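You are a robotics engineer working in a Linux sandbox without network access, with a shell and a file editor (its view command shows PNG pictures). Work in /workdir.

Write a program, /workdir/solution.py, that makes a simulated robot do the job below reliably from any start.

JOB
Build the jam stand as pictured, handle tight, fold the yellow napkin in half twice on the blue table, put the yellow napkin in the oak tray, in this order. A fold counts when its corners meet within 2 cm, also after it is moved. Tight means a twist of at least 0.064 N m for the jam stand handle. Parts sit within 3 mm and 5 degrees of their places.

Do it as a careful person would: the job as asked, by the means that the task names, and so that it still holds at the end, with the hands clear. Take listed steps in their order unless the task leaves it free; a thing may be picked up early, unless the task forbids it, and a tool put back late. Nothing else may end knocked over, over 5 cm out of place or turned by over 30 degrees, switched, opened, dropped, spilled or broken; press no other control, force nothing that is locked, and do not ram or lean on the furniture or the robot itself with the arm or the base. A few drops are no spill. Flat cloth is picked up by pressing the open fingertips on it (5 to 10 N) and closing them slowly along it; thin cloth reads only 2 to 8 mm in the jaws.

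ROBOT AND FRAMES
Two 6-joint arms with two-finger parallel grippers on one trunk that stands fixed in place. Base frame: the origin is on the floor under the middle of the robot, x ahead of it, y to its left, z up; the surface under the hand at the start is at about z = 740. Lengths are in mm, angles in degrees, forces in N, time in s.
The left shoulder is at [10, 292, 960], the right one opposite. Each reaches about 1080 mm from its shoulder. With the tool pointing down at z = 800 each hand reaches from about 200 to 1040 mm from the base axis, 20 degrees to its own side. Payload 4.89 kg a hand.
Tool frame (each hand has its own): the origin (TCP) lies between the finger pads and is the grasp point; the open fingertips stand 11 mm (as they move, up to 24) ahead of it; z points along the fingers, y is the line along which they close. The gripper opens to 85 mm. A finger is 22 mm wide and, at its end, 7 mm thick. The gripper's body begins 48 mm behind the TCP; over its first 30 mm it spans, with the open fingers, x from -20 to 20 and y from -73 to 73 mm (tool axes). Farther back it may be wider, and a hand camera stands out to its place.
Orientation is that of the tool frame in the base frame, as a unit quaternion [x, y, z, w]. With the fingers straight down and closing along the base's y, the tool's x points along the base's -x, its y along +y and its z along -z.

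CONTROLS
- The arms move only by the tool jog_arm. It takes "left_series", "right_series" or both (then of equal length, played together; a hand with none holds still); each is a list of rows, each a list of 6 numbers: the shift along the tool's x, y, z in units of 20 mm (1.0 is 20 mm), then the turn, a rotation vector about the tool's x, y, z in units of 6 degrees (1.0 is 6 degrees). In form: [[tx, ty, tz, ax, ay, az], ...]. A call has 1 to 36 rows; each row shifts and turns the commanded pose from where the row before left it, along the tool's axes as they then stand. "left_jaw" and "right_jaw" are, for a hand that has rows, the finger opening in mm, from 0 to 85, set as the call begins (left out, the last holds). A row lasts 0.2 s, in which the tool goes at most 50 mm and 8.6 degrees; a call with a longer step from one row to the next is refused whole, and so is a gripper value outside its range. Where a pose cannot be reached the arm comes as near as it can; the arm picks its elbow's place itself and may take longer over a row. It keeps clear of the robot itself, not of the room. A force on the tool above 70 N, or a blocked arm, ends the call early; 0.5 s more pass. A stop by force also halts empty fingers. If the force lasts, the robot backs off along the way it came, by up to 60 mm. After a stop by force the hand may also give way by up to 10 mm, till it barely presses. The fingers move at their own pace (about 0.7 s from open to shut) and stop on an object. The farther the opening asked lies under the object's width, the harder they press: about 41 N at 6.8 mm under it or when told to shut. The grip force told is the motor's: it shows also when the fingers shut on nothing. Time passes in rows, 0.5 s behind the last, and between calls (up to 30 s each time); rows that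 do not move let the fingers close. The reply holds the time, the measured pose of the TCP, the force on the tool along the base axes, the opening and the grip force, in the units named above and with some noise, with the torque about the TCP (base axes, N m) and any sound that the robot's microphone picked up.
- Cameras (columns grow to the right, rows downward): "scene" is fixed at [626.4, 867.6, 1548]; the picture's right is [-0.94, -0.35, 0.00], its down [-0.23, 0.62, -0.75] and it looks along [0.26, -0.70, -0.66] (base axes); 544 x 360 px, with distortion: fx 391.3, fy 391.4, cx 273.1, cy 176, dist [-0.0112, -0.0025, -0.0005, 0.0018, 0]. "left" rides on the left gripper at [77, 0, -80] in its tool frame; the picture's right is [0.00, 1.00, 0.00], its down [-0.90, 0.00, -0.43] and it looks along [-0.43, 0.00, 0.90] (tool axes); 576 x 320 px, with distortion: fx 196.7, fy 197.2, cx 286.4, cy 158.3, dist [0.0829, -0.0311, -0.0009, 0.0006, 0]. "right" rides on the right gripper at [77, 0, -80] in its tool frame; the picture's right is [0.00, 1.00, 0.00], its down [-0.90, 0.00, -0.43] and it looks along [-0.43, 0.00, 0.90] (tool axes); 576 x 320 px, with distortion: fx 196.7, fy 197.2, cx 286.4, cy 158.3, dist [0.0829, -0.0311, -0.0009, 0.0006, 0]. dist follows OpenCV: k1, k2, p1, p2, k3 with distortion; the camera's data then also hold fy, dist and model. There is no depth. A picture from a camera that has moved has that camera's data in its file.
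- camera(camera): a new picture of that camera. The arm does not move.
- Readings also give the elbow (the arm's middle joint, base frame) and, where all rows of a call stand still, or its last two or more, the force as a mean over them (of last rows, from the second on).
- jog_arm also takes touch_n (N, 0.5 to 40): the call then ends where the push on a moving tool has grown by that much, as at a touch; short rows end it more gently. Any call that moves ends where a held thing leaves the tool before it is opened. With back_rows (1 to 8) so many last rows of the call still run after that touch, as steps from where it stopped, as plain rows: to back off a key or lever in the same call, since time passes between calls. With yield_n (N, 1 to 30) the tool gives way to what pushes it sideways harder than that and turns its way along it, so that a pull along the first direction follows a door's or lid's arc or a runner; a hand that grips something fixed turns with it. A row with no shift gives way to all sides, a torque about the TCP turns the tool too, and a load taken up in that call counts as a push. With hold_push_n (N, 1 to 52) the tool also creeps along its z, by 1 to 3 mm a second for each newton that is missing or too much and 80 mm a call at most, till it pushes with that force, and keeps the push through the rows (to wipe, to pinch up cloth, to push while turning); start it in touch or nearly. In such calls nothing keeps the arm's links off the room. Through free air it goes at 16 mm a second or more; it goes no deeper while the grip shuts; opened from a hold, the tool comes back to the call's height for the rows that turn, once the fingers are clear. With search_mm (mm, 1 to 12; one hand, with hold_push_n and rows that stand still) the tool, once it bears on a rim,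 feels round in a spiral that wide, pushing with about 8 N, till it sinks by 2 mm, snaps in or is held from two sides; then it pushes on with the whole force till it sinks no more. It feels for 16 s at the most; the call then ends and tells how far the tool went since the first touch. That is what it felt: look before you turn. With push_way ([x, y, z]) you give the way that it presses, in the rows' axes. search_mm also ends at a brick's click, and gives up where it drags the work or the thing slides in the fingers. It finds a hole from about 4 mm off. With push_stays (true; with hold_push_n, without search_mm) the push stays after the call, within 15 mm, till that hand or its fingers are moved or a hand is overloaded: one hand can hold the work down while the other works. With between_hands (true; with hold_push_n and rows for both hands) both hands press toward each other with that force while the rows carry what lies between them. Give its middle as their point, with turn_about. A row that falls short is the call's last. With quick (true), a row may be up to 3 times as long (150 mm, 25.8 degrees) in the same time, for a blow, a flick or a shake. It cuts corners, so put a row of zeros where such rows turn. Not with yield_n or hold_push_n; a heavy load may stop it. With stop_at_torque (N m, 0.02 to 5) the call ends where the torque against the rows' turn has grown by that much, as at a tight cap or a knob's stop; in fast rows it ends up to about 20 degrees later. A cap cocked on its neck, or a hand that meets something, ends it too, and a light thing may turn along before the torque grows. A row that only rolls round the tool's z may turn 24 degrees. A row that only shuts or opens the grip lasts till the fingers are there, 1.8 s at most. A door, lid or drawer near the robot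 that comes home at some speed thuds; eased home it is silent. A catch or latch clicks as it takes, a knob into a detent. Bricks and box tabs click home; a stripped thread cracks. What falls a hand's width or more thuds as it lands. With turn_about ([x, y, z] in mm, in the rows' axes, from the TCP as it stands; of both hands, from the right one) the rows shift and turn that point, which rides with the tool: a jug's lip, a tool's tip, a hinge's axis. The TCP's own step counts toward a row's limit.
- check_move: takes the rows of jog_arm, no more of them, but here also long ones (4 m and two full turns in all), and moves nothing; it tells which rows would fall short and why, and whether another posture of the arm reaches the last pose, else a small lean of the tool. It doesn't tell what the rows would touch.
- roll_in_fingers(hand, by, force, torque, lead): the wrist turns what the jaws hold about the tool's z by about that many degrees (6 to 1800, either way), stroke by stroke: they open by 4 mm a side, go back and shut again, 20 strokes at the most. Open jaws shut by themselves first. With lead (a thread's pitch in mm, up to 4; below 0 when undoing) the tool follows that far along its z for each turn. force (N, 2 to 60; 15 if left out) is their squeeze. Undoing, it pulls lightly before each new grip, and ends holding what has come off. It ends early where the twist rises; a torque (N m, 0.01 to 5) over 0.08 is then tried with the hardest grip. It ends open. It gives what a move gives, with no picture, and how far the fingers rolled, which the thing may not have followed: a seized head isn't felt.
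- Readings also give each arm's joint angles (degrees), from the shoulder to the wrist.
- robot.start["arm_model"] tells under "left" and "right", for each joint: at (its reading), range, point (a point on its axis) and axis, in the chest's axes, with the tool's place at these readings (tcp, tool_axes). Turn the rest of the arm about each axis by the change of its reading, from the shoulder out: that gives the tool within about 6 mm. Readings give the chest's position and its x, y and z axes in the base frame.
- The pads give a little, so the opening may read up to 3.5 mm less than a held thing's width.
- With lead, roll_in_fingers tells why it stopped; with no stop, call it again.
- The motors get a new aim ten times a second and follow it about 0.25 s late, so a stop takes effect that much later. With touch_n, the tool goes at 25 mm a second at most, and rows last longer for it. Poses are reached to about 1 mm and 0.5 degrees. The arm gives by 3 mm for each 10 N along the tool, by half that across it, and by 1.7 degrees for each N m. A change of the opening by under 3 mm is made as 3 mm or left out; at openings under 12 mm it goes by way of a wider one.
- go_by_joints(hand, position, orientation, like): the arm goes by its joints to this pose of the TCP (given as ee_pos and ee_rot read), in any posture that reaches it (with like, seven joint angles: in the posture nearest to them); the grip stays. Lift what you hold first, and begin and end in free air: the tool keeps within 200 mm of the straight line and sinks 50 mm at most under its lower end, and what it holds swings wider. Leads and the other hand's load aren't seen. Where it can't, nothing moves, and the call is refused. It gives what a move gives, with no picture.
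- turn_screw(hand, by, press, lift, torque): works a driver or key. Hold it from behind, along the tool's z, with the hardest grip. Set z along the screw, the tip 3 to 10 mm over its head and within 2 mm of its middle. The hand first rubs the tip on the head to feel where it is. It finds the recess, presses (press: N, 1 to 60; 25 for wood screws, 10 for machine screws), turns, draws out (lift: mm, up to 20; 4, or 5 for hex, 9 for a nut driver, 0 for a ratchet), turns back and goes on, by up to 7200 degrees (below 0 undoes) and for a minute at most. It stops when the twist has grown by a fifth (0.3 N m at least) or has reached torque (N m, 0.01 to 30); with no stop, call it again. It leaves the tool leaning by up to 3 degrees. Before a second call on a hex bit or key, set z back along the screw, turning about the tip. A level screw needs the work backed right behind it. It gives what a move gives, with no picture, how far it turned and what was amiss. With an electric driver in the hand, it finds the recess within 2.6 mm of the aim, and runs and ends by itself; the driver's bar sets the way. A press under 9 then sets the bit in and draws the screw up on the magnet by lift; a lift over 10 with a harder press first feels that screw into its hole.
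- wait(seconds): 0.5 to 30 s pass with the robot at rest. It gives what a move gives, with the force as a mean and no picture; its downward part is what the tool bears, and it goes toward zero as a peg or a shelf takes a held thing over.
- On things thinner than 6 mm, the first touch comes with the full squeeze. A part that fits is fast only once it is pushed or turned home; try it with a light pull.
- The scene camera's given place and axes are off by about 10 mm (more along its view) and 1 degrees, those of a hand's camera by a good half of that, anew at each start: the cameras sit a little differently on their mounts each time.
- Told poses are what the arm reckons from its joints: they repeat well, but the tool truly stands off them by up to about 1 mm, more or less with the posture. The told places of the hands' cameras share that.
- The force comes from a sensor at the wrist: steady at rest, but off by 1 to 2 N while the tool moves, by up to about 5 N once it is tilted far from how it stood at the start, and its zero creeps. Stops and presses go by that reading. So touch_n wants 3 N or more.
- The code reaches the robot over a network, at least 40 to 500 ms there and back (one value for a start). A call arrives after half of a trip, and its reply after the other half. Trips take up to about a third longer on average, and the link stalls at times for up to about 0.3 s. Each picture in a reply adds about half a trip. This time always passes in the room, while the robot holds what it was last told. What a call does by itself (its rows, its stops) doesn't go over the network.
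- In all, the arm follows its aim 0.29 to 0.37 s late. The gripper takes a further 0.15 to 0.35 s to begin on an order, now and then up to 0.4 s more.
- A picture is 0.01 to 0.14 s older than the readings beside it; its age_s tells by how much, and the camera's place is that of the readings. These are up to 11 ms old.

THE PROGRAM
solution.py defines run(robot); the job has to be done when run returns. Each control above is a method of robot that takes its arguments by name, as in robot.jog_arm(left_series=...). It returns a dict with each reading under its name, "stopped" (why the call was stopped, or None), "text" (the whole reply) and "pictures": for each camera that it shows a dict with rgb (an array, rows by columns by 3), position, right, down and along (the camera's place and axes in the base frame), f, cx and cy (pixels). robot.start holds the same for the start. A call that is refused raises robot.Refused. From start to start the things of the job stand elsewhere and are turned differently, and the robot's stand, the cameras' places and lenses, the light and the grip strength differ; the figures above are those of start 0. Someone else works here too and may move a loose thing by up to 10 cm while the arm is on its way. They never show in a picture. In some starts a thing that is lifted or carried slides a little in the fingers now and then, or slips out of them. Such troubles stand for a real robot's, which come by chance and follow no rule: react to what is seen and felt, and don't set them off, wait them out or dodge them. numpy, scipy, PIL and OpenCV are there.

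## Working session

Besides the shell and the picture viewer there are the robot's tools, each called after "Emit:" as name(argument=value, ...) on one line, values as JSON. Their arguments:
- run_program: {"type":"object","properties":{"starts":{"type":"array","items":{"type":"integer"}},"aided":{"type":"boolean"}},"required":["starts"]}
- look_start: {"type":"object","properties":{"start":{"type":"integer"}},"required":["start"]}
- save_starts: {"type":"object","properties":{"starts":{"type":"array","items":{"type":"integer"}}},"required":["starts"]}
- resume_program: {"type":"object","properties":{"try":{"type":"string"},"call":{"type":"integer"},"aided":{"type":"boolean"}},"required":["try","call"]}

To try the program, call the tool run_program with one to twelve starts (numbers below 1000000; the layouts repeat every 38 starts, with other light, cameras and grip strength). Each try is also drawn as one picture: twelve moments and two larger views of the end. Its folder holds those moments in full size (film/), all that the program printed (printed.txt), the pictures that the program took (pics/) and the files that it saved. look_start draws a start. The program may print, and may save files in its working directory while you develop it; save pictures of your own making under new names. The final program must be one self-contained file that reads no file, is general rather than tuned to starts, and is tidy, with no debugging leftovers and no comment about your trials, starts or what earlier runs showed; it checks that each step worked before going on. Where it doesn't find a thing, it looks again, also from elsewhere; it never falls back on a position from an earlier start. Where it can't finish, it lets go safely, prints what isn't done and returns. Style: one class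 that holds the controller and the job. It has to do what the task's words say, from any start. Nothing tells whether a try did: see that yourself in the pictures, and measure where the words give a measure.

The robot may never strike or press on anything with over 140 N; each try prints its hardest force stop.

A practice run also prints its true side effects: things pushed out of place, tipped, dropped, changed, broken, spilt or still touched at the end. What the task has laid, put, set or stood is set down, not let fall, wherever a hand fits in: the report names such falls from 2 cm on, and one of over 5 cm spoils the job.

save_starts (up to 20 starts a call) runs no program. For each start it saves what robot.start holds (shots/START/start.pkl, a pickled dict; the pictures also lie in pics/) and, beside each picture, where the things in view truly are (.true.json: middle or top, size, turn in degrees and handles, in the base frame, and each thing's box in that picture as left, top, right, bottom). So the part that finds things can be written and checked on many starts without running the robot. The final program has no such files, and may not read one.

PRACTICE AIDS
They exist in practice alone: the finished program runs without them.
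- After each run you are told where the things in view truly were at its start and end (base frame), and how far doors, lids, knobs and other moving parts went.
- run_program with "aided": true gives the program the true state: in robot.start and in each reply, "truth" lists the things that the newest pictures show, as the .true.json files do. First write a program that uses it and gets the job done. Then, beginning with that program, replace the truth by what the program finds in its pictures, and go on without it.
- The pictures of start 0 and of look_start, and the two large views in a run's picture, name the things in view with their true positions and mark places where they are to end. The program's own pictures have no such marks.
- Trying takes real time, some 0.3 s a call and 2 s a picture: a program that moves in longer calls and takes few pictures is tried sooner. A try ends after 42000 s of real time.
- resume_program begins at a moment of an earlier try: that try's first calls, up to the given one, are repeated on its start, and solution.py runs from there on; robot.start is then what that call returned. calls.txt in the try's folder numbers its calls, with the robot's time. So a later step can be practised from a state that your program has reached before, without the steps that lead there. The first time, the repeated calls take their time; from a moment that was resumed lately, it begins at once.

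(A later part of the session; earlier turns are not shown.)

```bash
cd /workdir; cat src/f_napkin.py src/g_run.py src/z_end.py dev/probe.py dev/build.sh dev/h.py
```

```text
    # ---- The napkin ----

    def find_table_edge(self, views):
        """The x of the table's near edge, from the views that were taken above the table."""
        points = self.grid((600, self.napkin.centre[1]), 150, TABLE, 0.5)[:, ::20]
        edges = []
        for view in views:
            blue, seen = self.sample(view, view.colours['table'], points)
            rise = gaussian_filter1d(blue, 4, axis=0, order=1)
            found = [points[i, j, 0] for j, i in enumerate(rise[:450].argmax(0))
                     if seen[max(i - 12, 0):i + 12, j].all() and rise[i, j] > 0.05]
            if len(found) > 8 and view.eye[0] > np.median(found) + 10:
                edges.append(np.median(found))
        if not edges:
            raise self.Hitch('the edge of the table is not found')
        return np.median(edges)

    def look_at_napkin(self, hand, centre, z=TABLE + 2):
        """The folded napkin, seen from above; from a second place too if it is not all in sight."""
        views = []
        for shift, distance in (((0, 0, 0), 300), ((60, 40 * SIDE[hand], 0), 330)):
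            self.go(hand, *self.overlook(hand, np.r_[centre[:2], TABLE] + shift, distance), jaw=85)
            views.append(self.look(hand))
            napkin = self.cloth(views, centre, z)
            if napkin is not None and napkin.whole:
                break
        if napkin is None:
            raise self.Hitch('the napkin is not found')
        return napkin

    def sides_at_edge(self, napkin):
        """The y of the napkin's right and left side where it crosses the edge of the table."""
        near = napkin.points[abs(napkin.points[:, 0] - self.table_edge - 16) < 10, 1]
        if len(near) < 200:
            raise self.Hitch('the napkin does not reach the edge of the table')
        low, high = np.percentile(near, [2, 98])
        return low - (high - low) / 48, high + (high - low) / 48

    def pinch_up(self, points, turns):
        """Pinches flat cloth with each hand."""
        hands = HANDS
        for force in (8, 10, 13):
            self.move({hand: [self.by_tips(points[hand] + height * UP, turns[hand], 30) for height in (25, 3)]
                       for hand in hands}, jaw=30, step=30)
            self.stay(hands, rows=4, hold_push_n=force)
            self.stay(hands, jaw=0, rows=4, hold_push_n=force)
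            self.move({hand: [self.by_tips(points[hand] + 15 * UP, turns[hand])] for hand in hands}, jaw=0, step=8)
            hands = [hand for hand in hands if self.width(hand) < 0.8]
            if not hands:
                return
        raise self.Hitch('the napkin can not be pinched up')

    def take_at_edge(self, y, R, least):
        """Shuts the left hand, from below and above, on all the layers that hang over the table's edge."""
        rim = self.table_edge - 1 - 11 * abs(R[0, 0])
        upper = R[:, 1] * np.sign(R[2, 1]) * 31
        for inward in (0, 2, 4):
            way = ((rim - 56, 18), (rim - 41, -23), (rim + inward, -23), (rim + inward, -14))
            self.move({'left': [self.by_tips(np.array([x, y, TABLE + z]) + upper, R, 62) for x, z in way]}, jaw=62, step=30)
            self.go('left', *self.by_tips((rim + inward, y, TABLE + 3), R), jaw=0, step=4)
            self.stay(['left'], rows=1)
            if self.width('left') >= least:
                return
            self.stay(['left'], jaw=30)
        raise self.Hitch('the corners of the napkin are not all in the jaws')

    def fold_once(self):
        """Lifts the napkin by its middle line and lays it down doubled, its corners just over the table's edge."""
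        views = self.calibrate('left')
        self.napkin = self.cloth(views, self.aim['left'][0])
        self.table_edge = self.find_table_edge(views)
        turns = {hand: rz(-SIDE[hand] * 90) @ DOWN for hand in HANDS}
        for _ in range(3):
            napkin = self.napkin
            half, length = napkin.size[1] / 2 - INSET, napkin.size[0] / 2

            def both(x, y, z, yaw=0, tilt=0):
                return {hand: self.by_tips((x, y, TABLE + z) + SIDE[hand] * half * rz(yaw)[:, 1], rz(yaw) @ ry(tilt) @ turns[hand])
                        for hand in HANDS}

            over = both(*napkin.centre[:2], 190, napkin.yaw)
            self.move({hand: [over[hand]] for hand in HANDS}, jaw=85)
            self.napkin = self.cloth([self.look(hand) for hand in HANDS], napkin.centre)
            if self.napkin is None:
                raise self.Hitch('the napkin is not found')
            if apart(self.napkin.centre, napkin.centre) < 8:
                break
        (x, y, _), yaw, edge = napkin.centre, napkin.yaw, self.table_edge
        self.pinch_up({hand: np.array([x, y, TABLE + 1]) + SIDE[hand] * half * rz(yaw)[:, 1] for hand in HANDS},
                      {hand: rz(yaw) @ turns[hand] for hand in HANDS})
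        crest = edge - OVERHANG + length - INSET
        for way, step in (([(x, y, length + 10, yaw), (edge - 27, y, length + 10)], 25),
                          ([(edge - 27, y, length - 81), (edge + 23, y, length - 96, 0, 7), (edge + 88, y, 44, 0, 20),
                            (crest, y, 9, 0, 25)], 15)):
            self.move({hand: [both(*stop)[hand] for stop in way] for hand in HANDS}, step=step)
            if min(map(self.width, HANDS)) < 0.8:
                raise self.Hitch('the napkin has slipped out')
        self.stay(['left'], jaw=25)
        p, R = self.aim['left']
        self.move({'left': [(p - 25 * R[:, 2] + 10 * UP, R), (p + 90 * UP, R)]}, step=30)
        self.napkin = self.look_at_napkin('left', (edge + 80, y + 60))
        return np.array([crest, y - half]), half, length

    def fold_again(self, crest, half):
        """Turns the right half over onto the left: the left hand leads its corners, the right hand its crease."""
        right, left = self.sides_at_edge(self.napkin)
        start, span = right + INSET, left - right - 2 * INSET - 2
        level, upright = ry(-70) @ rz(-90) @ DOWN, rz(90) @ DOWN
        self.move({'left': [((640, right + 280, 880), ry(-30) @ rz(-60) @ DOWN), ((560, right + 210, 830), ry(-60) @ rz(-90) @ DOWN)]}, jaw=62)
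        self.take_at_edge(start, level, 0.8)
        ways = {hand: [] for hand in HANDS}
        for k in range(1, 17):
            angle = 180 * k / 16
            done = k / 32 + (1 - np.cos(np.radians(angle))) / 4
            z = TABLE + min(200 * np.sqrt(done * (1 - done)) if done < 0.5 else 100, 0.6 * (1 - done) * span)
            ways['left'].append(self.by_tips((self.table_edge - 1, start + span * done, z + 3 + 11 * done), level @ rz(-angle)))
            ways['right'].append(self.by_tips(np.r_[crest + (-10 * min(1, k / 3), (2 * half - 2) * done), z + 9],
                                              spin((1, -1, 0), 12 * done) @ ry(25 * max(0, 1 - k / 5)) @ rz(-angle) @ upright))
        self.move(ways, step=20)
        for hand, opening, way in (('left', 14, ((-35, 0, 0), (-50, 0, 60))), ('right', 22, ((0, 0, 30), (-40, -60, 100)))):
            self.stay([hand], jaw=opening)
            self.move({hand: [(self.aim[hand][0] + shift, None) for shift in way]}, step=15)
        self.napkin = self.look_at_napkin('right', (self.table_edge + 80, left - 110))

    def find_tray(self):
        for x, y in ((850, 400), (950, 400), (750, 450), (850, 250)):
            self.go('left', *self.overlook('left', (x, y, TABLE), 420), jaw=85)
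            found = self.search(self.look('left'), 'tray', (x, y), 200)
            if found:
                return found[0]
        raise self.Hitch('the tray is not found')

    def lay_in_tray(self, tray):
        """Takes all four corners together, draws the napkin over the rim and lays it out in the tray."""
        y = self.sides_at_edge(self.napkin)[1] - 2 - INSET
        R = self.aim['left'][1]
        self.move({'left': [((530, y, 820), R)], 'right': [((640, -150, 980), DOWN)]}, jaw=50)
        self.take_at_edge(y, R, 2.3)
        corner, way_in = shifted(tray, (66, 66, 5))[:3], rz(45 + tray[3])[:, 0]
        lean = next((lean for lean in range(0, 45, 2)
                     if self.reaches('left', corner + 32 * UP, ry(-lean) @ rz(tray[3]) @ DOWN, 38)), 45)
        R, raised, start = ry(-lean) @ rz(tray[3]) @ DOWN, ry(-45) @ rz(90) @ DOWN, np.array([self.table_edge - 27, y, TABLE])
        self.move({'left': [self.by_tips(start + (0, 15, 30), raised), self.by_tips(start + (0, 60, 70), rz(-30) @ raised)]
                   + [self.by_tips(corner - back * way_in + height * UP, R) for back, height in ((170, 66), (90, 30), (0, 8))]}, step=15)
        self.go('left', *self.by_tips(corner + 11 * UP, R, 14), jaw=14)
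        self.stay(['left'], rows=2)
        self.move({'left': [self.by_tips(corner + shift - 30 * R[:, 2], R, 20) for shift in (11 * UP + 8 * way_in, 90 * UP)]}, step=15)
        self.napkin = self.look_at_napkin('left', tray, TABLE + 8)

    # ---- The whole job ----

    def do(self):
        self.build_stand()
        self.move({'right': self.park('right')})
        tray = self.find_tray()
        crest, half, length = self.fold_once()
        self.fold_again(crest, half)
        self.lay_in_tray(tray)
        self.move({hand: self.park(hand) for hand in HANDS})


def run(robot):
    Job(robot).do()


# ======== development probe ========
import pickle, traceback, sys, copy
np.set_printoptions(precision=1, suppress=True, linewidth=220)
LOG = open('log.txt', 'w', buffering=1)
def log(*a): print(*a, file=LOG)
NAMES = dict(base='jam stand base', block='spoon block', lid='jam pot lid', marmalade='marmalade pot', raspberry='raspberry jam pot', handle='jam stand handle', tray='napkin tray', spoon='jam spoon')
NAMES['lying handle'] = 'jam stand handle'; NAMES['lying spoon'] = 'jam spoon'
def callers():
    f, out = sys._getframe(2), []
    while f:
        if f.f_code.co_name not in ('send', 'jog', 'move', 'go', 'stay', 'persist', 'do', 'run', 'build_stand', '<listcomp>', 'look') and isinstance(f.f_locals.get('self'), Job): out.append(f.f_code.co_name)
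        f = f.f_back
    out = [x for i, x in enumerate(out) if i == 0 or x != out[i-1]]
    return '<'.join(out[:3])
class Probe(Job):
    n = 0; truth = []; calls = 0
    def send(self, control, hands, **a):
        self.calls += 1
        try: Job.send(self, control, hands, **a)
        except self.Hitch as e: self.calls -= 1; log('REFUSED', callers(), e); raise
        l = self.reply
        extra = [x for x in l['text'].split('\n') if not x.startswith(('left_', 'right_', 'chest', 'time_s', 'left joints', 'right joints', 'stopped'))]
        for h in hands:
            log(self.calls, h[0].upper(), l['time_s'], callers(), l[h+'_ee_pos'], 'F', l.get(h+'_mean force', l[h+'_force']), 'w', l[h+'_width'], l[h+'_gripper_force'], (l['stopped'] or '').replace('\n', ' ')[:110], extra or '')
    def look(self, hand):
        got = self.robot.camera(camera=hand); self.calls += 1; self.truth = got.get('truth') or []
        d = dict(got['pictures'][hand]); d['reply'] = {k: v for k, v in self.reply.items() if k != 'pictures'}; d['truth'] = self.truth
        view = self.make_view(hand, got['pictures'][hand])
        d['state'] = copy.deepcopy({k: getattr(self, k) for k in ('mounting', 'blue', 'loose', 'riders', 'due', 'held', 'table_edge')})
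        pickle.dump(d, open('p%03d_%s_%s.pkl' % (self.calls, hand, callers().replace('<', '-')), 'wb'))
        log(self.calls, 'LOOK', hand, callers())
        for t in self.truth:
            if t['name'] == 'yellow napkin' and self.table_edge:
                c = np.array(t['own_corners']); log('   NAP spread %.0f' % max(np.linalg.norm(a-b) for a in c for b in c), 'AD %.0f BC %.0f' % (np.linalg.norm(c[0]-c[3]), np.linalg.norm(c[1]-c[2])), c.astype(int).tolist(), t['top_z'])
        return view
    def true(self, name, place):
        T = [t for t in self.truth if t['name'] == NAMES[name]]
        if not T: return ''
        t = min(T, key=lambda t: apart(t.get('centre', t.get('top')), place))
        return 'off %s yaw %.1f z %s tilt %s' % (place[:2] - t.get('centre', t.get('top'))[:2], wrap(place[3] - t['yaw'] - 90, 90 if name == 'tray' else 180), t.get('foot_top_z'), t.get('tilt'))
    def refine(self, view, name, guess, **o):
        r = Job.refine(self, view, name, guess, **o)
        if sys._getframe(1).f_code.co_name != 'search' and 'survey' not in callers().split('<')[0]: log('   FIT', name, r[0], 'moved', r[0] - guess, 'sight %.2f match %.2f' % r[1:], self.true(name, r[0]))
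        return r
    def survey(self, *a):
        v = Job.survey(self, *a)
        for n, ps in self.loose.items():
            for p in ps: log('   AT', n, p, self.true(n, p))
        return v
    def cloth(self, *a, **k):
        r = Job.cloth(self, *a, **k); log('   CLOTH', r and (r.centre, round(r.yaw, 1), r.size, r.whole)); return r
    def solve_mounting(self, *a):
        r = Job.solve_mounting(self, *a); log('   MOUNT', r); return r
    def touch_down(self, *a, **k):
        r = Job.touch_down(self, *a, **k); log('   TOUCH %.1f' % r); return r
    def recover(self):
        log('HITCH', repr(sys.exc_info()[1])); Job.recover(self)
def run(robot):
    j = Probe(robot)
    try: j.do()
    except Exception: log('FAILED', traceback.format_exc()); print(traceback.format_exc()[-600:])
    log('END', j.reply['time_s'])
#!/bin/bash
cd /workdir
if [ "$1" = final ]; then cat src/*.py > solution.py; else cat src/[a-y]_*.py dev/probe.py > solution.py; fi
python -m py_compile solution.py && wc -l solution.py
"""offline harness"""
import sys, pickle, glob, numpy as np, os
sys.path.insert(0,'/workdir/dev')
np.set_printoptions(precision=2, suppress=True, linewidth=200)
src=''.join(open(f).read() for f in sorted(glob.glob('/workdir/src/[a-y]_*.py')))
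exec(compile(src,'job','exec'), globals())
FIX=pickle.load(open('/workdir/dev/fix.pkl','rb'))
class _R:
    start=pickle.load(open('/workdir/shots/0/start.pkl','rb'))
class Off(Job):
    def __init__(s): Job.__init__(s,_R)
    def load(s,f):
        d=pickle.load(open(f,'rb')); h='left' if '_left' in os.path.basename(f) else 'right'; s.reply=d['reply']
        for k,v in d.get('state',{}).items(): setattr(s,k,v)
        v=s.make_view(h,d); v.truth=d.get('truth') or []; v.reply=d['reply']; return v
def job(s):
    j=Off(); j.mounting={h:FIX[s,h] for h in HANDS}; j.load(f'/workdir/runs/017_start{s}/p01_right_cal.pkl'); j.load(f'/workdir/runs/017_start{s}/p09_left_cal.pkl'); return j
NAMES = dict(base='jam stand base', block='spoon block', lid='jam pot lid', marmalade='marmalade pot', raspberry='raspberry jam pot', handle='jam stand handle', tray='napkin tray', spoon='jam spoon')
NAMES['lying handle']='jam stand handle'; NAMES['lying spoon']='jam spoon'
def true(T,k):
    out=[]
    for t in T:
        if t['name']==NAMES[k]:
            if k in('lying handle','lying spoon') and t['tilt']<45 or k in('handle','spoon') and t['tilt']>45: continue
            c=t.get('centre',t.get('top')); z=740 if k in('tray','lying handle','lying spoon') else t['foot_top_z'][0]
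            out.append(np.r_[c[:2],z,t['yaw']+90])
    return out
def draw(j,v,items,scale=3):
    im=cv2.resize(v.rgb.astype(np.uint8),None,fx=scale,fy=scale,interpolation=cv2.INTER_CUBIC)
    for n,p in items:
        for u in j.project(v,j.outline(v,j.placed(SHAPES[n].bodies,p))[0]): cv2.circle(im,tuple(int(x) for x in (u+.5)*scale),1,(0,255,0),-1)
    cs,_=cv2.findContours(np.uint8(~v.free),0,1); cv2.drawContours(im,[c*scale for c in cs],-1,(255,0,255),1)
    return im
```

```bash
cd /workdir; cat dev/mont.py dev/show.sh; ls runs/019_start48 | head -80; cat runs/019_start48/log.txt | cut -c1-190 | head -150
```

```text
import sys, pickle, numpy as np, cv2
from PIL import Image
def rd(f):
    if f.endswith('.pkl'): return pickle.load(open(f,'rb'))['rgb']
    return np.array(Image.open(f).convert('RGB'))
def mont(ims, out, cols=2, scale=1.5, labels=None):
    ims=[cv2.resize(np.ascontiguousarray(i),None,fx=scale,fy=scale,interpolation=cv2.INTER_CUBIC) if scale!=1 else i.copy() for i in ims]
    H=max(i.shape[0] for i in ims); W=max(i.shape[1] for i in ims)
    rows=-(-len(ims)//cols); c=np.zeros((rows*H,cols*W,3),np.uint8)
    for k,i in enumerate(ims):
        if i.ndim==2: i=np.dstack([i]*3)
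        if labels: i=np.ascontiguousarray(i); cv2.putText(i,labels[k],(3,14),0,0.45,(255,255,0),1)
        c[k//cols*H:k//cols*H+i.shape[0],k%cols*W:k%cols*W+i.shape[1]]=i
    Image.fromarray(c).save(out)
if __name__=='__main__':
    out,cols,scale=sys.argv[1],int(sys.argv[2]),float(sys.argv[3])
    mont([rd(f) for f in sys.argv[4:]],out,cols,scale,[f.split('/')[-1][:-4] for f in sys.argv[4:]])
#!/bin/bash
# compact log
grep -E "^(L|R|VAR|rho|socket|   T|RES|NAP)" $1 | sed -e 's/hand): the force.*//' -e 's/\.0\([],]\)/\1/g' -e "s/'//g" -e 's/{name: //' -e 's/centre: //' -e 's/foot_top_z/z/' -e 's/stopped in row/stop/' -e 's/ T \[[^]]*\]//' -e 's/the right tool went since the first touch/went/' -e 's/jam stand //' | awk '!/^   T/ || !seen[$0]++' | cut -c1-${2:-200}
calls.txt
film
film.png
log.txt
p002_right_calibrate.pkl
p004_right_calibrate.pkl
p006_right_calibrate.pkl
p008_right_calibrate.pkl
p010_right_calibrate.pkl
p012_right_calibrate.pkl
p015_right_survey-stand_handle.pkl
p017_right_survey-stand_handle.pkl
p019_right_confirm-take_lying-stand_handle.pkl
p025_right_confirm-bring-stand_handle.pkl
p041_right_confirm-tighten_handle.pkl
p051_right_survey-fit_round.pkl
p053_right_confirm-take_standing-fit_round.pkl
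p057_right_confirm-bring-fit_round.pkl
p080_right_inspect-fit_round.pkl
p082_right_survey-fit_round.pkl
p084_right_confirm-take_standing-fit_round.pkl
p088_right_confirm-bring-fit_round.pkl
p133_right_survey-fit_round.pkl
p135_right_survey-fit_round.pkl
p137_right_survey-fit_round.pkl
p139_right_confirm-take_standing-fit_round.pkl
p143_right_confirm-bring-fit_round.pkl
p188_right_survey-fit_round.pkl
p190_right_survey-fit_round.pkl
p192_right_survey-fit_round.pkl
p194_right_confirm-take_standing-fit_round.pkl
p198_right_confirm-bring-fit_round.pkl
p233_right_inspect-fit_round.pkl
p235_right_survey-fit_round.pkl
p237_right_confirm-take_standing-fit_round.pkl
p241_right_confirm-bring-fit_round.pkl
p246_right_inspect-fit_round.pkl
p248_right_survey-fit_round.pkl
p250_right_confirm-take_standing-fit_round.pkl
p254_right_confirm-bring-fit_round.pkl
p289_right_inspect-fit_round.pkl
p291_right_survey-fit_spoon.pkl
p293_right_confirm-take_standing-fit_spoon.pkl
p297_right_confirm-bring-fit_spoon.pkl
p302_right_inspect-fit_spoon.pkl
p304_right_survey-fit_spoon.pkl
p306_right_confirm-take_standing-fit_spoon.pkl
p310_right_confirm-bring-fit_spoon.pkl
p315_right_inspect-fit_spoon.pkl
p317_right_survey.pkl
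p320_left_find_tray.pkl
p322_left_calibrate-fold_once.pkl
p324_left_calibrate-fold_once.pkl
p326_left_calibrate-fold_once.pkl
p328_left_calibrate-fold_once.pkl
p330_left_calibrate-fold_once.pkl
p332_left_calibrate-fold_once.pkl
p335_left_fold_once.pkl
p336_right_fold_once.pkl
p346_left_look_at_napkin-fold_once.pkl
p357_right_look_at_napkin-fold_again.pkl
p368_left_look_at_napkin-lay_in_tray.pkl
p370_left_look_at_napkin-lay_in_tray.pkl
pics
printed.txt
solution.py
1 L 2.6 calibrate [579.8, 330.2, 1039.5] F [0.5, -0.4, 0.1] w 85.2 0.0  
1 R 2.6 calibrate [739.9, -59.7, 999.6] F [-0.2, -0.5, 0.4] w 85.2 0.0  
2 LOOK right calibrate
   CLOTH (array([822.5,  18.1, 742. ]), 6.8, array([352. , 345.3]), np.False_)
3 R 4.7 calibrate [707.8, -11.5, 861.8] F [0.6, -0.3, 1.3] w 85.2 0.0  
4 LOOK right calibrate
5 R 7.8 calibrate [777.4, -52.3, 872.2] F [-0.5, -0.3, -0.1] w 85.2 0.1  
6 LOOK right calibrate
7 R 9.8 calibrate [737.5, -71.6, 921.9] F [-0.3, 0.1, 1.2] w 85.2 0.0  
8 LOOK right calibrate
9 R 12.9 calibrate [717.3, -32.0, 862.5] F [-0.3, -0.2, 0.7] w 85.2 0.1  
10 LOOK right calibrate
11 R 16.0 calibrate [747.8, 7.9, 881.6] F [-0.2, -0.5, -0.1] w 85.2 0.0  
12 LOOK right calibrate
13 R 19.2 calibrate [726.9, -41.9, 1001.4] F [0.1, -0.2, -0.1] w 85.2 0.1  
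   MOUNT [ 5.8  6.2  2.4 -0.6 -0.1 -0.1]
14 R 23.6 travel<survey<stand_handle [844.8, -340.2, 1010.3] F [-0.23, -0.03, 0.28] w 85.2 0.2  
15 LOOK right survey<stand_handle
16 R 30.6 travel<survey<stand_handle [908.1, -429.9, 1018.4] F [0.56, -0.71, 0.27] w 85.2 0.1  
17 LOOK right survey<stand_handle
   AT base [ 679.8 -291.   740.     1.4] off [-2.2  1. ] yaw -0.6 z [740.0, 771.0] tilt 0
   AT block [ 750.4 -444.2  740.    -3.9] off [-0.6  0.8] yaw 0.1 z [740.0, 762.0] tilt 0
   AT lying handle [ 979.9 -302.5  740.  -104.2] off [-0.1  1.5] yaw -6.2 z [728.0, 774.0] tilt 87
   AT marmalade [ 781.7 -212.6  740.    -0. ] off [-0.3  1.4] yaw -11.0 z [740.0, 800.0] tilt 0
   AT raspberry [ 798.9 -338.7  740.     0. ] off [-0.1  1.3] yaw -11.0 z [740.0, 800.0] tilt 0
   AT lid [ 892.2 -285.   740.     0. ] off [-0.8  0. ] yaw -35.0 z [740.0, 769.0] tilt 0
   AT lid [ 949.9 -183.7  740.    -0. ] off [-0.1  0.3] yaw 26.0 z [740.0, 769.0] tilt 0
18 R 35.6 travel<take_lying<stand_handle [971.0, -337.5, 843.3] F [0.22, -0.61, 0.54] w 60.5 0.1  
19 LOOK right confirm<take_lying<stand_handle
   FIT lying handle [ 979.5 -302.1  740.  -103.4] moved [-0.4  0.3 -0.   0.8] sight 1.00 match 0.73 off [-0.5  1.9] yaw -5.4 z [728.0, 774.0] tilt 87
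20 R 37.6 take_lying<stand_handle [973.3, -324.3, 795.8] F [0.6, -0.5, 0.6] w 21.1 0.0  
21 R 41.1 take_lying<stand_handle [976.2, -317.1, 766.2] F [-0.2, -0.6, 0.9] w 21.1 0.1 stopped in row 15 (right hand): the force on the tool changed by as much as was asked; the commanded p
22 R 43.1 grip<take_lying<stand_handle [976.2, -317.1, 766.5] F [-0.1, -0.69, 0.73] w 9.9 35.3  
23 R 45.1 take_lying<stand_handle [972.4, -334.3, 833.8] F [0.4, -0.8, -0.3] w 9.9 34.9  
24 R 49.9 travel<bring<stand_handle [665.3, -291.9, 870.0] F [0.8, -1.93, 1.78] w 9.9 34.5  
25 LOOK right confirm<bring<stand_handle
   FIT base [ 681.  -290.8  740.     1.5] moved [1.1 0.2 0.  0.1] sight 0.17 match 1.00 off [-1.   1.2] yaw -0.5 z [740.0, 771.0] tilt 0
26 R 51.9 touch_down<stand_handle [667.1, -277.4, 850.1] F [1.5, -2.3, 1.3] w 9.9 35.1  
27 R 54.7 touch_down<stand_handle [666.4, -277.7, 835.0] F [1.5, -1.8, 2.4] w 9.9 34.3 stopped in row 11 (right hand): the force on the tool changed by as much as was asked; the commanded po
   TOUCH -1.3
28 R 56.5 touch_down<seat<stand_handle [667.2, -292.2, 851.5] F [1.3, -1.5, 1.4] w 9.9 34.1  
29 R 58.6 touch_down<seat<stand_handle [667.3, -292.3, 841.9] F [1.3, -2.2, 2.1] w 9.9 34.7 stopped in row 8 (right hand): the force on the tool changed by as much as was asked; the commande
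   TOUCH 3.9
30 R 60.0 touch_down<seat<stand_handle [668.4, -291.9, 846.0] F [1.5, -2.2, 1.2] w 9.9 34.6  
31 R 61.6 touch_down<seat<stand_handle [668.1, -292.4, 841.8] F [2.0, -2.0, 1.9] w 9.9 34.1 stopped in row 5 (right hand): the force on the tool changed by as much as was asked; the commande
   TOUCH 3.8
32 R 63.0 touch_down<seat<stand_handle [667.2, -290.7, 845.5] F [1.8, -2.5, 0.9] w 9.9 34.1  
33 R 64.6 touch_down<seat<stand_handle [667.3, -291.3, 841.9] F [1.1, -2.3, 0.9] w 9.9 35.2 stopped in row 5 (right hand): the force on the tool changed by as much as was asked; the commande
   TOUCH 3.9
34 R 66.0 touch_down<seat<stand_handle [665.8, -290.0, 844.6] F [1.6, -3.1, 1.2] w 9.9 35.1  
35 R 67.5 touch_down<seat<stand_handle [666.1, -290.4, 841.0] F [1.4, -2.2, -1.6] w 9.9 35.6 stopped in row 5 (right hand): the force on the tool changed by as much as was asked; the command
   TOUCH 3.0
36 R 68.9 touch_down<seat<stand_handle [665.9, -291.2, 844.1] F [1.3, -2.4, -1.7] w 9.9 34.4  
37 R 70.9 touch_down<seat<stand_handle [665.7, -291.7, 838.4] F [2.1, -2.1, 2.4] w 9.9 34.9 stopped in row 7 (right hand): the force on the tool changed by as much as was asked; the commande
   TOUCH 0.4
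38 R 72.6 release<stand_handle [665.6, -291.7, 838.4] F [1.43, -1.96, 2.32] w 23.6 0.0  
39 R 74.2 release<stand_handle [608.9, -297.1, 857.0] F [1.8, -1.8, 2.0] w 23.6 0.0  
40 R 78.4 travel<tighten_handle [680.1, -289.8, 955.1] F [-0.47, -0.5, 0.23] w 85.2 0.0  
41 LOOK right confirm<tighten_handle
   FIT base [ 680.6 -289.6  740.     3.2] moved [-0.4  1.2  0.   1.7] sight 0.88 match 1.00 off [-0.4  0.4] yaw 0.2 z [740.0, 771.0] tilt 0
42 L 82.9 tighten_handle [668.5, -227.0, 793.8] F [-1.6, 0.6, 0.0] w 0.0 26.7  
43 L 85.6 tighten_handle [668.8, -227.8, 773.9] F [-1.5, 0.5, 1.2] w 0.0 26.8 stopped in row 10 (left hand): the force on the tool changed by as much as was asked; the commanded pose now l 
44 L 87.0 tighten_handle [668.8, -227.6, 773.7] F [-3.42, 1.73, 8.91] w 0.0 27.0  
45 R 88.9 tighten_handle [679.9, -289.3, 873.0] F [-0.5, -0.2, 0.4] w 45.3 0.2  
46 R 91.0 tighten_handle [681.3, -290.2, 873.5] F [0.73, -1.36, 1.42] w 27.3 19.9  
47 R 167.3 tighten_handle [680.4, -290.1, 872.3] F [0.0, -0.43, 0.67] w 41.2 0.1 the twist at the wrist rose to the torque asked for ['fingers rolled: 1021.0', 'strokes: 8']
48 R 169.1 tighten_handle [680.2, -290.6, 931.5] F [-0.1, 0.2, 0.3] w 49.9 0.1  
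49 L 173.9 tighten_handle [578.6, 329.5, 1040.7] F [0.0, 0.0, -0.2] w 0.0 26.6  
50 R 178.3 travel<survey<fit_round [845.5, -340.0, 1010.1] F [-0.87, 0.45, 0.2] w 85.2 0.0  
51 LOOK right survey<fit_round
   AT base [ 678.4 -289.2  740.     3.2] off [-2.6  0.8] yaw 0.2 z [740.0, 771.0] tilt 0
   AT block [ 750.3 -444.4  740.    -4.1] off [-0.7  0.6] yaw -0.1 z [740.0, 762.0] tilt 0
   AT marmalade [ 781.6 -212.8  740.    -0. ] off [-0.4  1.2] yaw -11.0 z [740.0, 800.0] tilt 0
   AT raspberry [ 798.6 -339.3  740.     0. ] off [-0.4  0.7] yaw -11.0 z [740.0, 800.0] tilt 0
   AT lid [ 891.9 -285.3  740.     0. ] off [-1.1 -0.3] yaw -35.0 z [740.0, 769.0] tilt 0
   AT lid [ 949.9 -183.7  740.    -0. ] off [-0.1  0.3] yaw 26.0 z [740.0, 769.0] tilt 0
52 R 181.7 travel<take_standing<fit_round [780.3, -212.9, 857.6] F [0.29, 0.1, 0.8] w 71.9 0.1  
53 LOOK right confirm<take_standing<fit_round
   FIT marmalade [ 781.7 -213.3  740.    -0. ] moved [ 0.1 -0.5  0.   0. ] sight 1.00 match 0.93 off [-0.3  0.7] yaw -11.0 z [740.0, 800.0] tilt 0
54 R 185.5 take_standing<fit_round [782.5, -213.4, 797.3] F [0.0, -0.1, 0.4] w 71.9 0.1  
55 R 187.2 grip<take_standing<fit_round [782.5, -213.4, 797.4] F [0.06, 0.07, 0.94] w 56.1 34.8  
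56 R 191.6 travel<bring<fit_round [675.7, -236.3, 840.9] F [-0.4, -0.4, -1.0] w 56.1 34.8  
57 LOOK right confirm<bring<fit_round
   FIT base [ 682.  -291.3  740.     5.6] moved [ 3.6 -2.2  0.   2.4] sight 0.41 match 0.90 off [ 1.  -1.3] yaw 2.6 z [740.0, 771.0] tilt 0
58 R 193.4 touch_down<seat<fit_round [677.0, -238.7, 827.1] F [0.3, -0.4, -1.4] w 56.1 34.5  
59 R 195.3 touch_down<seat<fit_round [676.0, -239.0, 819.5] F [-0.2, -0.2, -1.2] w 56.1 34.3 stopped in row 7 (right hand): the force on the tool changed by as much as was asked; the command
   TOUCH 9.1
60 R 196.7 touch_down<seat<fit_round [678.5, -239.3, 822.3] F [-0.3, 0.3, -1.4] w 56.1 35.0  
61 R 198.2 touch_down<seat<fit_round [678.5, -238.8, 819.3] F [-0.6, 0.1, 1.5] w 56.1 34.8 stopped in row 5 (right hand): the force on the tool changed by as much as was asked; the commanded
   TOUCH 8.9
62 R 199.6 touch_down<seat<fit_round [678.0, -238.2, 823.0] F [-0.1, -0.2, -1.5] w 56.1 34.8  
63 R 201.3 touch_down<seat<fit_round [678.6, -237.8, 819.0] F [-0.2, -0.4, -1.1] w 56.1 35.5 stopped in row 5 (right hand): the force on the tool changed by as much as was asked; the command
   TOUCH 8.6
64 R 202.7 touch_down<seat<fit_round [675.6, -238.9, 821.8] F [0.1, 0.2, -1.4] w 56.1 34.7  
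65 R 204.2 touch_down<seat<fit_round [675.8, -238.7, 819.3] F [-0.5, 0.0, 1.2] w 56.1 34.4 stopped in row 4 (right hand): the force on the tool changed by as much as was asked; the commanded
   TOUCH 8.9
66 R 205.6 touch_down<seat<fit_round [675.5, -238.8, 822.7] F [-0.1, 0.0, -2.3] w 56.1 34.3  
67 R 207.4 touch_down<seat<fit_round [675.9, -238.8, 819.6] F [-0.5, 0.6, -0.9] w 56.1 35.1 stopped in row 5 (right hand): the force on the tool changed by as much as was asked; the commande
   TOUCH 9.2
68 R 208.8 touch_down<seat<fit_round [675.8, -241.0, 822.5] F [-0.2, 0.2, -1.6] w 56.1 34.4  
69 R 210.4 touch_down<seat<fit_round [675.7, -241.2, 819.6] F [0.1, 0.0, -1.1] w 56.1 35.0 stopped in row 5 (right hand): the force on the tool changed by as much as was asked; the commanded
   TOUCH 9.2
70 R 211.8 touch_down<seat<fit_round [677.9, -240.4, 822.4] F [-0.1, 0.3, -1.3] w 56.1 34.6  
71 R 213.4 touch_down<seat<fit_round [677.8, -240.2, 819.5] F [-0.2, 0.2, -0.9] w 56.1 34.6 stopped in row 5 (right hand): the force on the tool changed by as much as was asked; the commande
   TOUCH 9.1
72 R 214.8 touch_down<seat<fit_round [679.9, -238.2, 822.4] F [-0.1, -0.2, -2.0] w 56.1 34.7  
73 R 216.3 touch_down<seat<fit_round [680.4, -239.1, 819.5] F [-0.7, 0.5, -1.4] w 56.1 35.0 stopped in row 5 (right hand): the force on the tool changed by as much as was asked; the commande
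   TOUCH 9.1
74 R 217.7 touch_down<seat<fit_round [678.7, -237.5, 822.1] F [-1.0, 0.3, -1.7] w 56.1 34.6  
75 R 219.3 touch_down<seat<fit_round [678.8, -237.3, 818.3] F [0.2, 0.2, -1.2] w 56.1 34.3 stopped in row 5 (right hand): the force on the tool changed by as much as was asked; the commanded
   TOUCH 7.9
76 R 220.7 touch_down<seat<fit_round [678.2, -236.5, 821.4] F [-0.5, -0.4, -1.7] w 56.1 35.1  
77 R 223.1 touch_down<seat<fit_round [678.1, -236.4, 810.3] F [-0.2, -0.2, 1.0] w 56.1 34.9 stopped in row 9 (right hand): the force on the tool changed by as much as was asked; the commande
   TOUCH -0.1
78 R 224.8 release<fit_round [678.0, -236.3, 810.3] F [-0.21, 0.14, 0.95] w 70.4 0.2  
79 R 226.6 release<fit_round [677.5, -236.8, 870.8] F [-0.4, -0.1, -0.1] w 70.4 0.0  
80 LOOK right inspect<fit_round
   FIT base [ 680.1 -290.9  740.     3.5] moved [-1.9  0.5 -0.  -2.1] sight 0.90 match 1.00 off [-0.9 -0.9] yaw 0.5 z [740.0, 771.0] tilt 0
   FIT marmalade [ 677.4 -235.2  755.7    3.5] moved [ 0.5  2.7  2.7 -0. ] sight 1.00 match 0.99 off [-0.6  1.8] yaw 31.5 z [753.0, 813.0] tilt 0
81 R 230.4 travel<survey<fit_round [845.1, -339.0, 1009.6] F [-0.65, -0.15, 0.42] w 85.2 0.0  
82 LOOK right survey<fit_round
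   AT base [ 682.  -291.3  740.     5.6] off [ 1.  -1.3] yaw 2.6 z [740.0, 771.0] tilt 0
   AT block [ 750.4 -444.3  740.    -3.9] off [-0.6  0.7] yaw 0.1 z [740.0, 762.0] tilt 0
   AT raspberry [ 798.5 -339.1  740.     0. ] off [-0.5  0.9] yaw -11.0 z [740.0, 800.0] tilt 0
   AT lid [ 891.9 -285.1  740.     0. ] off [-1.1 -0.1] yaw -35.0 z [740.0, 769.0] tilt 0
   AT lid [ 949.9 -183.7  740.    -0. ] off [-0.1  0.3] yaw 26.0 z [740.0, 769.0] tilt 0
83 R 233.7 travel<take_standing<fit_round [798.6, -339.1, 857.6] F [0.05, 0.09, 0.62] w 72.5 0.1  
84 LOOK right confirm<take_standing<fit_round
   FIT raspberry [ 798.6 -338.9  740.     0. ] moved [0.1 0.1 0.  0. ] sight 1.00 match 0.98 off [-0.4  1.1] yaw -11.0 z [740.0, 800.0] tilt 0
85 R 237.4 take_standing<fit_round [799.0, -339.3, 797.1] F [-0.2, -0.3, 0.8] w 72.5 0.0  
86 R 239.4 grip<take_standing<fit_round [798.6, -339.3, 797.0] F [0.12, -0.01, 0.95] w 56.1 34.6  
87 R 243.9 travel<bring<fit_round [687.2, -344.1, 841.1] F [-0.3, 0.0, -0.5] w 56.1 34.6  
88 LOOK right confirm<bring<fit_round
   FIT base [ 677.9 -287.7  740.     5.5] moved [-4.1  3.6  0.  -0.1] sight 0.39 match 0.88 off [-3.1  2.3] yaw 2.5 z [740.0, 771.0] tilt 0
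89 R 245.7 touch_down<seat<fit_round [682.3, -340.5, 827.1] F [-0.3, -0.6, -1.2] w 56.1 34.1  
90 R 247.8 touch_down<seat<fit_round [682.9, -340.4, 818.9] F [0.1, 0.1, -0.9] w 56.1 34.5 stopped in row 8 (right hand): the force on the tool changed by as much as was asked; the commanded
   TOUCH 8.9
91 R 249.2 touch_down<seat<fit_round [683.9, -340.5, 822.1] F [-0.2, 0.1, -1.1] w 56.1 34.4  
92 R 250.8 touch_down<seat<fit_round [684.0, -340.4, 819.0] F [-0.7, -0.3, 1.4] w 56.1 34.6 stopped in row 5 (right hand): the force on the tool changed by as much as was asked; the commande
   TOUCH 9.0
93 R 252.2 touch_down<seat<fit_round [683.5, -339.1, 822.4] F [0.1, 0.0, -1.9] w 56.1 34.0  
94 R 253.8 touch_down<seat<fit_round [683.7, -339.3, 819.1] F [-0.9, -0.2, -1.0] w 56.1 34.5 stopped in row 5 (right hand): the force on the tool changed by as much as was asked; the command
   TOUCH 9.1
95 R 255.2 touch_down<seat<fit_round [681.1, -340.4, 822.4] F [0.1, 0.2, -2.0] w 56.1 34.4  
96 R 256.7 touch_down<seat<fit_round [681.8, -339.3, 819.1] F [-0.9, -0.3, -0.7] w 56.1 34.6 stopped in row 5 (right hand): the force on the tool changed by as much as was asked; the command
   TOUCH 9.1
97 R 258.1 touch_down<seat<fit_round [680.8, -341.1, 822.3] F [-0.5, 0.2, -1.8] w 56.1 34.0  
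98 R 259.6 touch_down<seat<fit_round [681.3, -341.6, 818.9] F [0.3, -0.1, -1.1] w 56.1 34.2 stopped in row 4 (right hand): the force on the tool changed by as much as was asked; the commande
   TOUCH 8.9
99 R 260.9 touch_down<seat<fit_round [682.1, -341.7, 821.7] F [-0.2, -0.3, -1.4] w 56.1 34.6  
```

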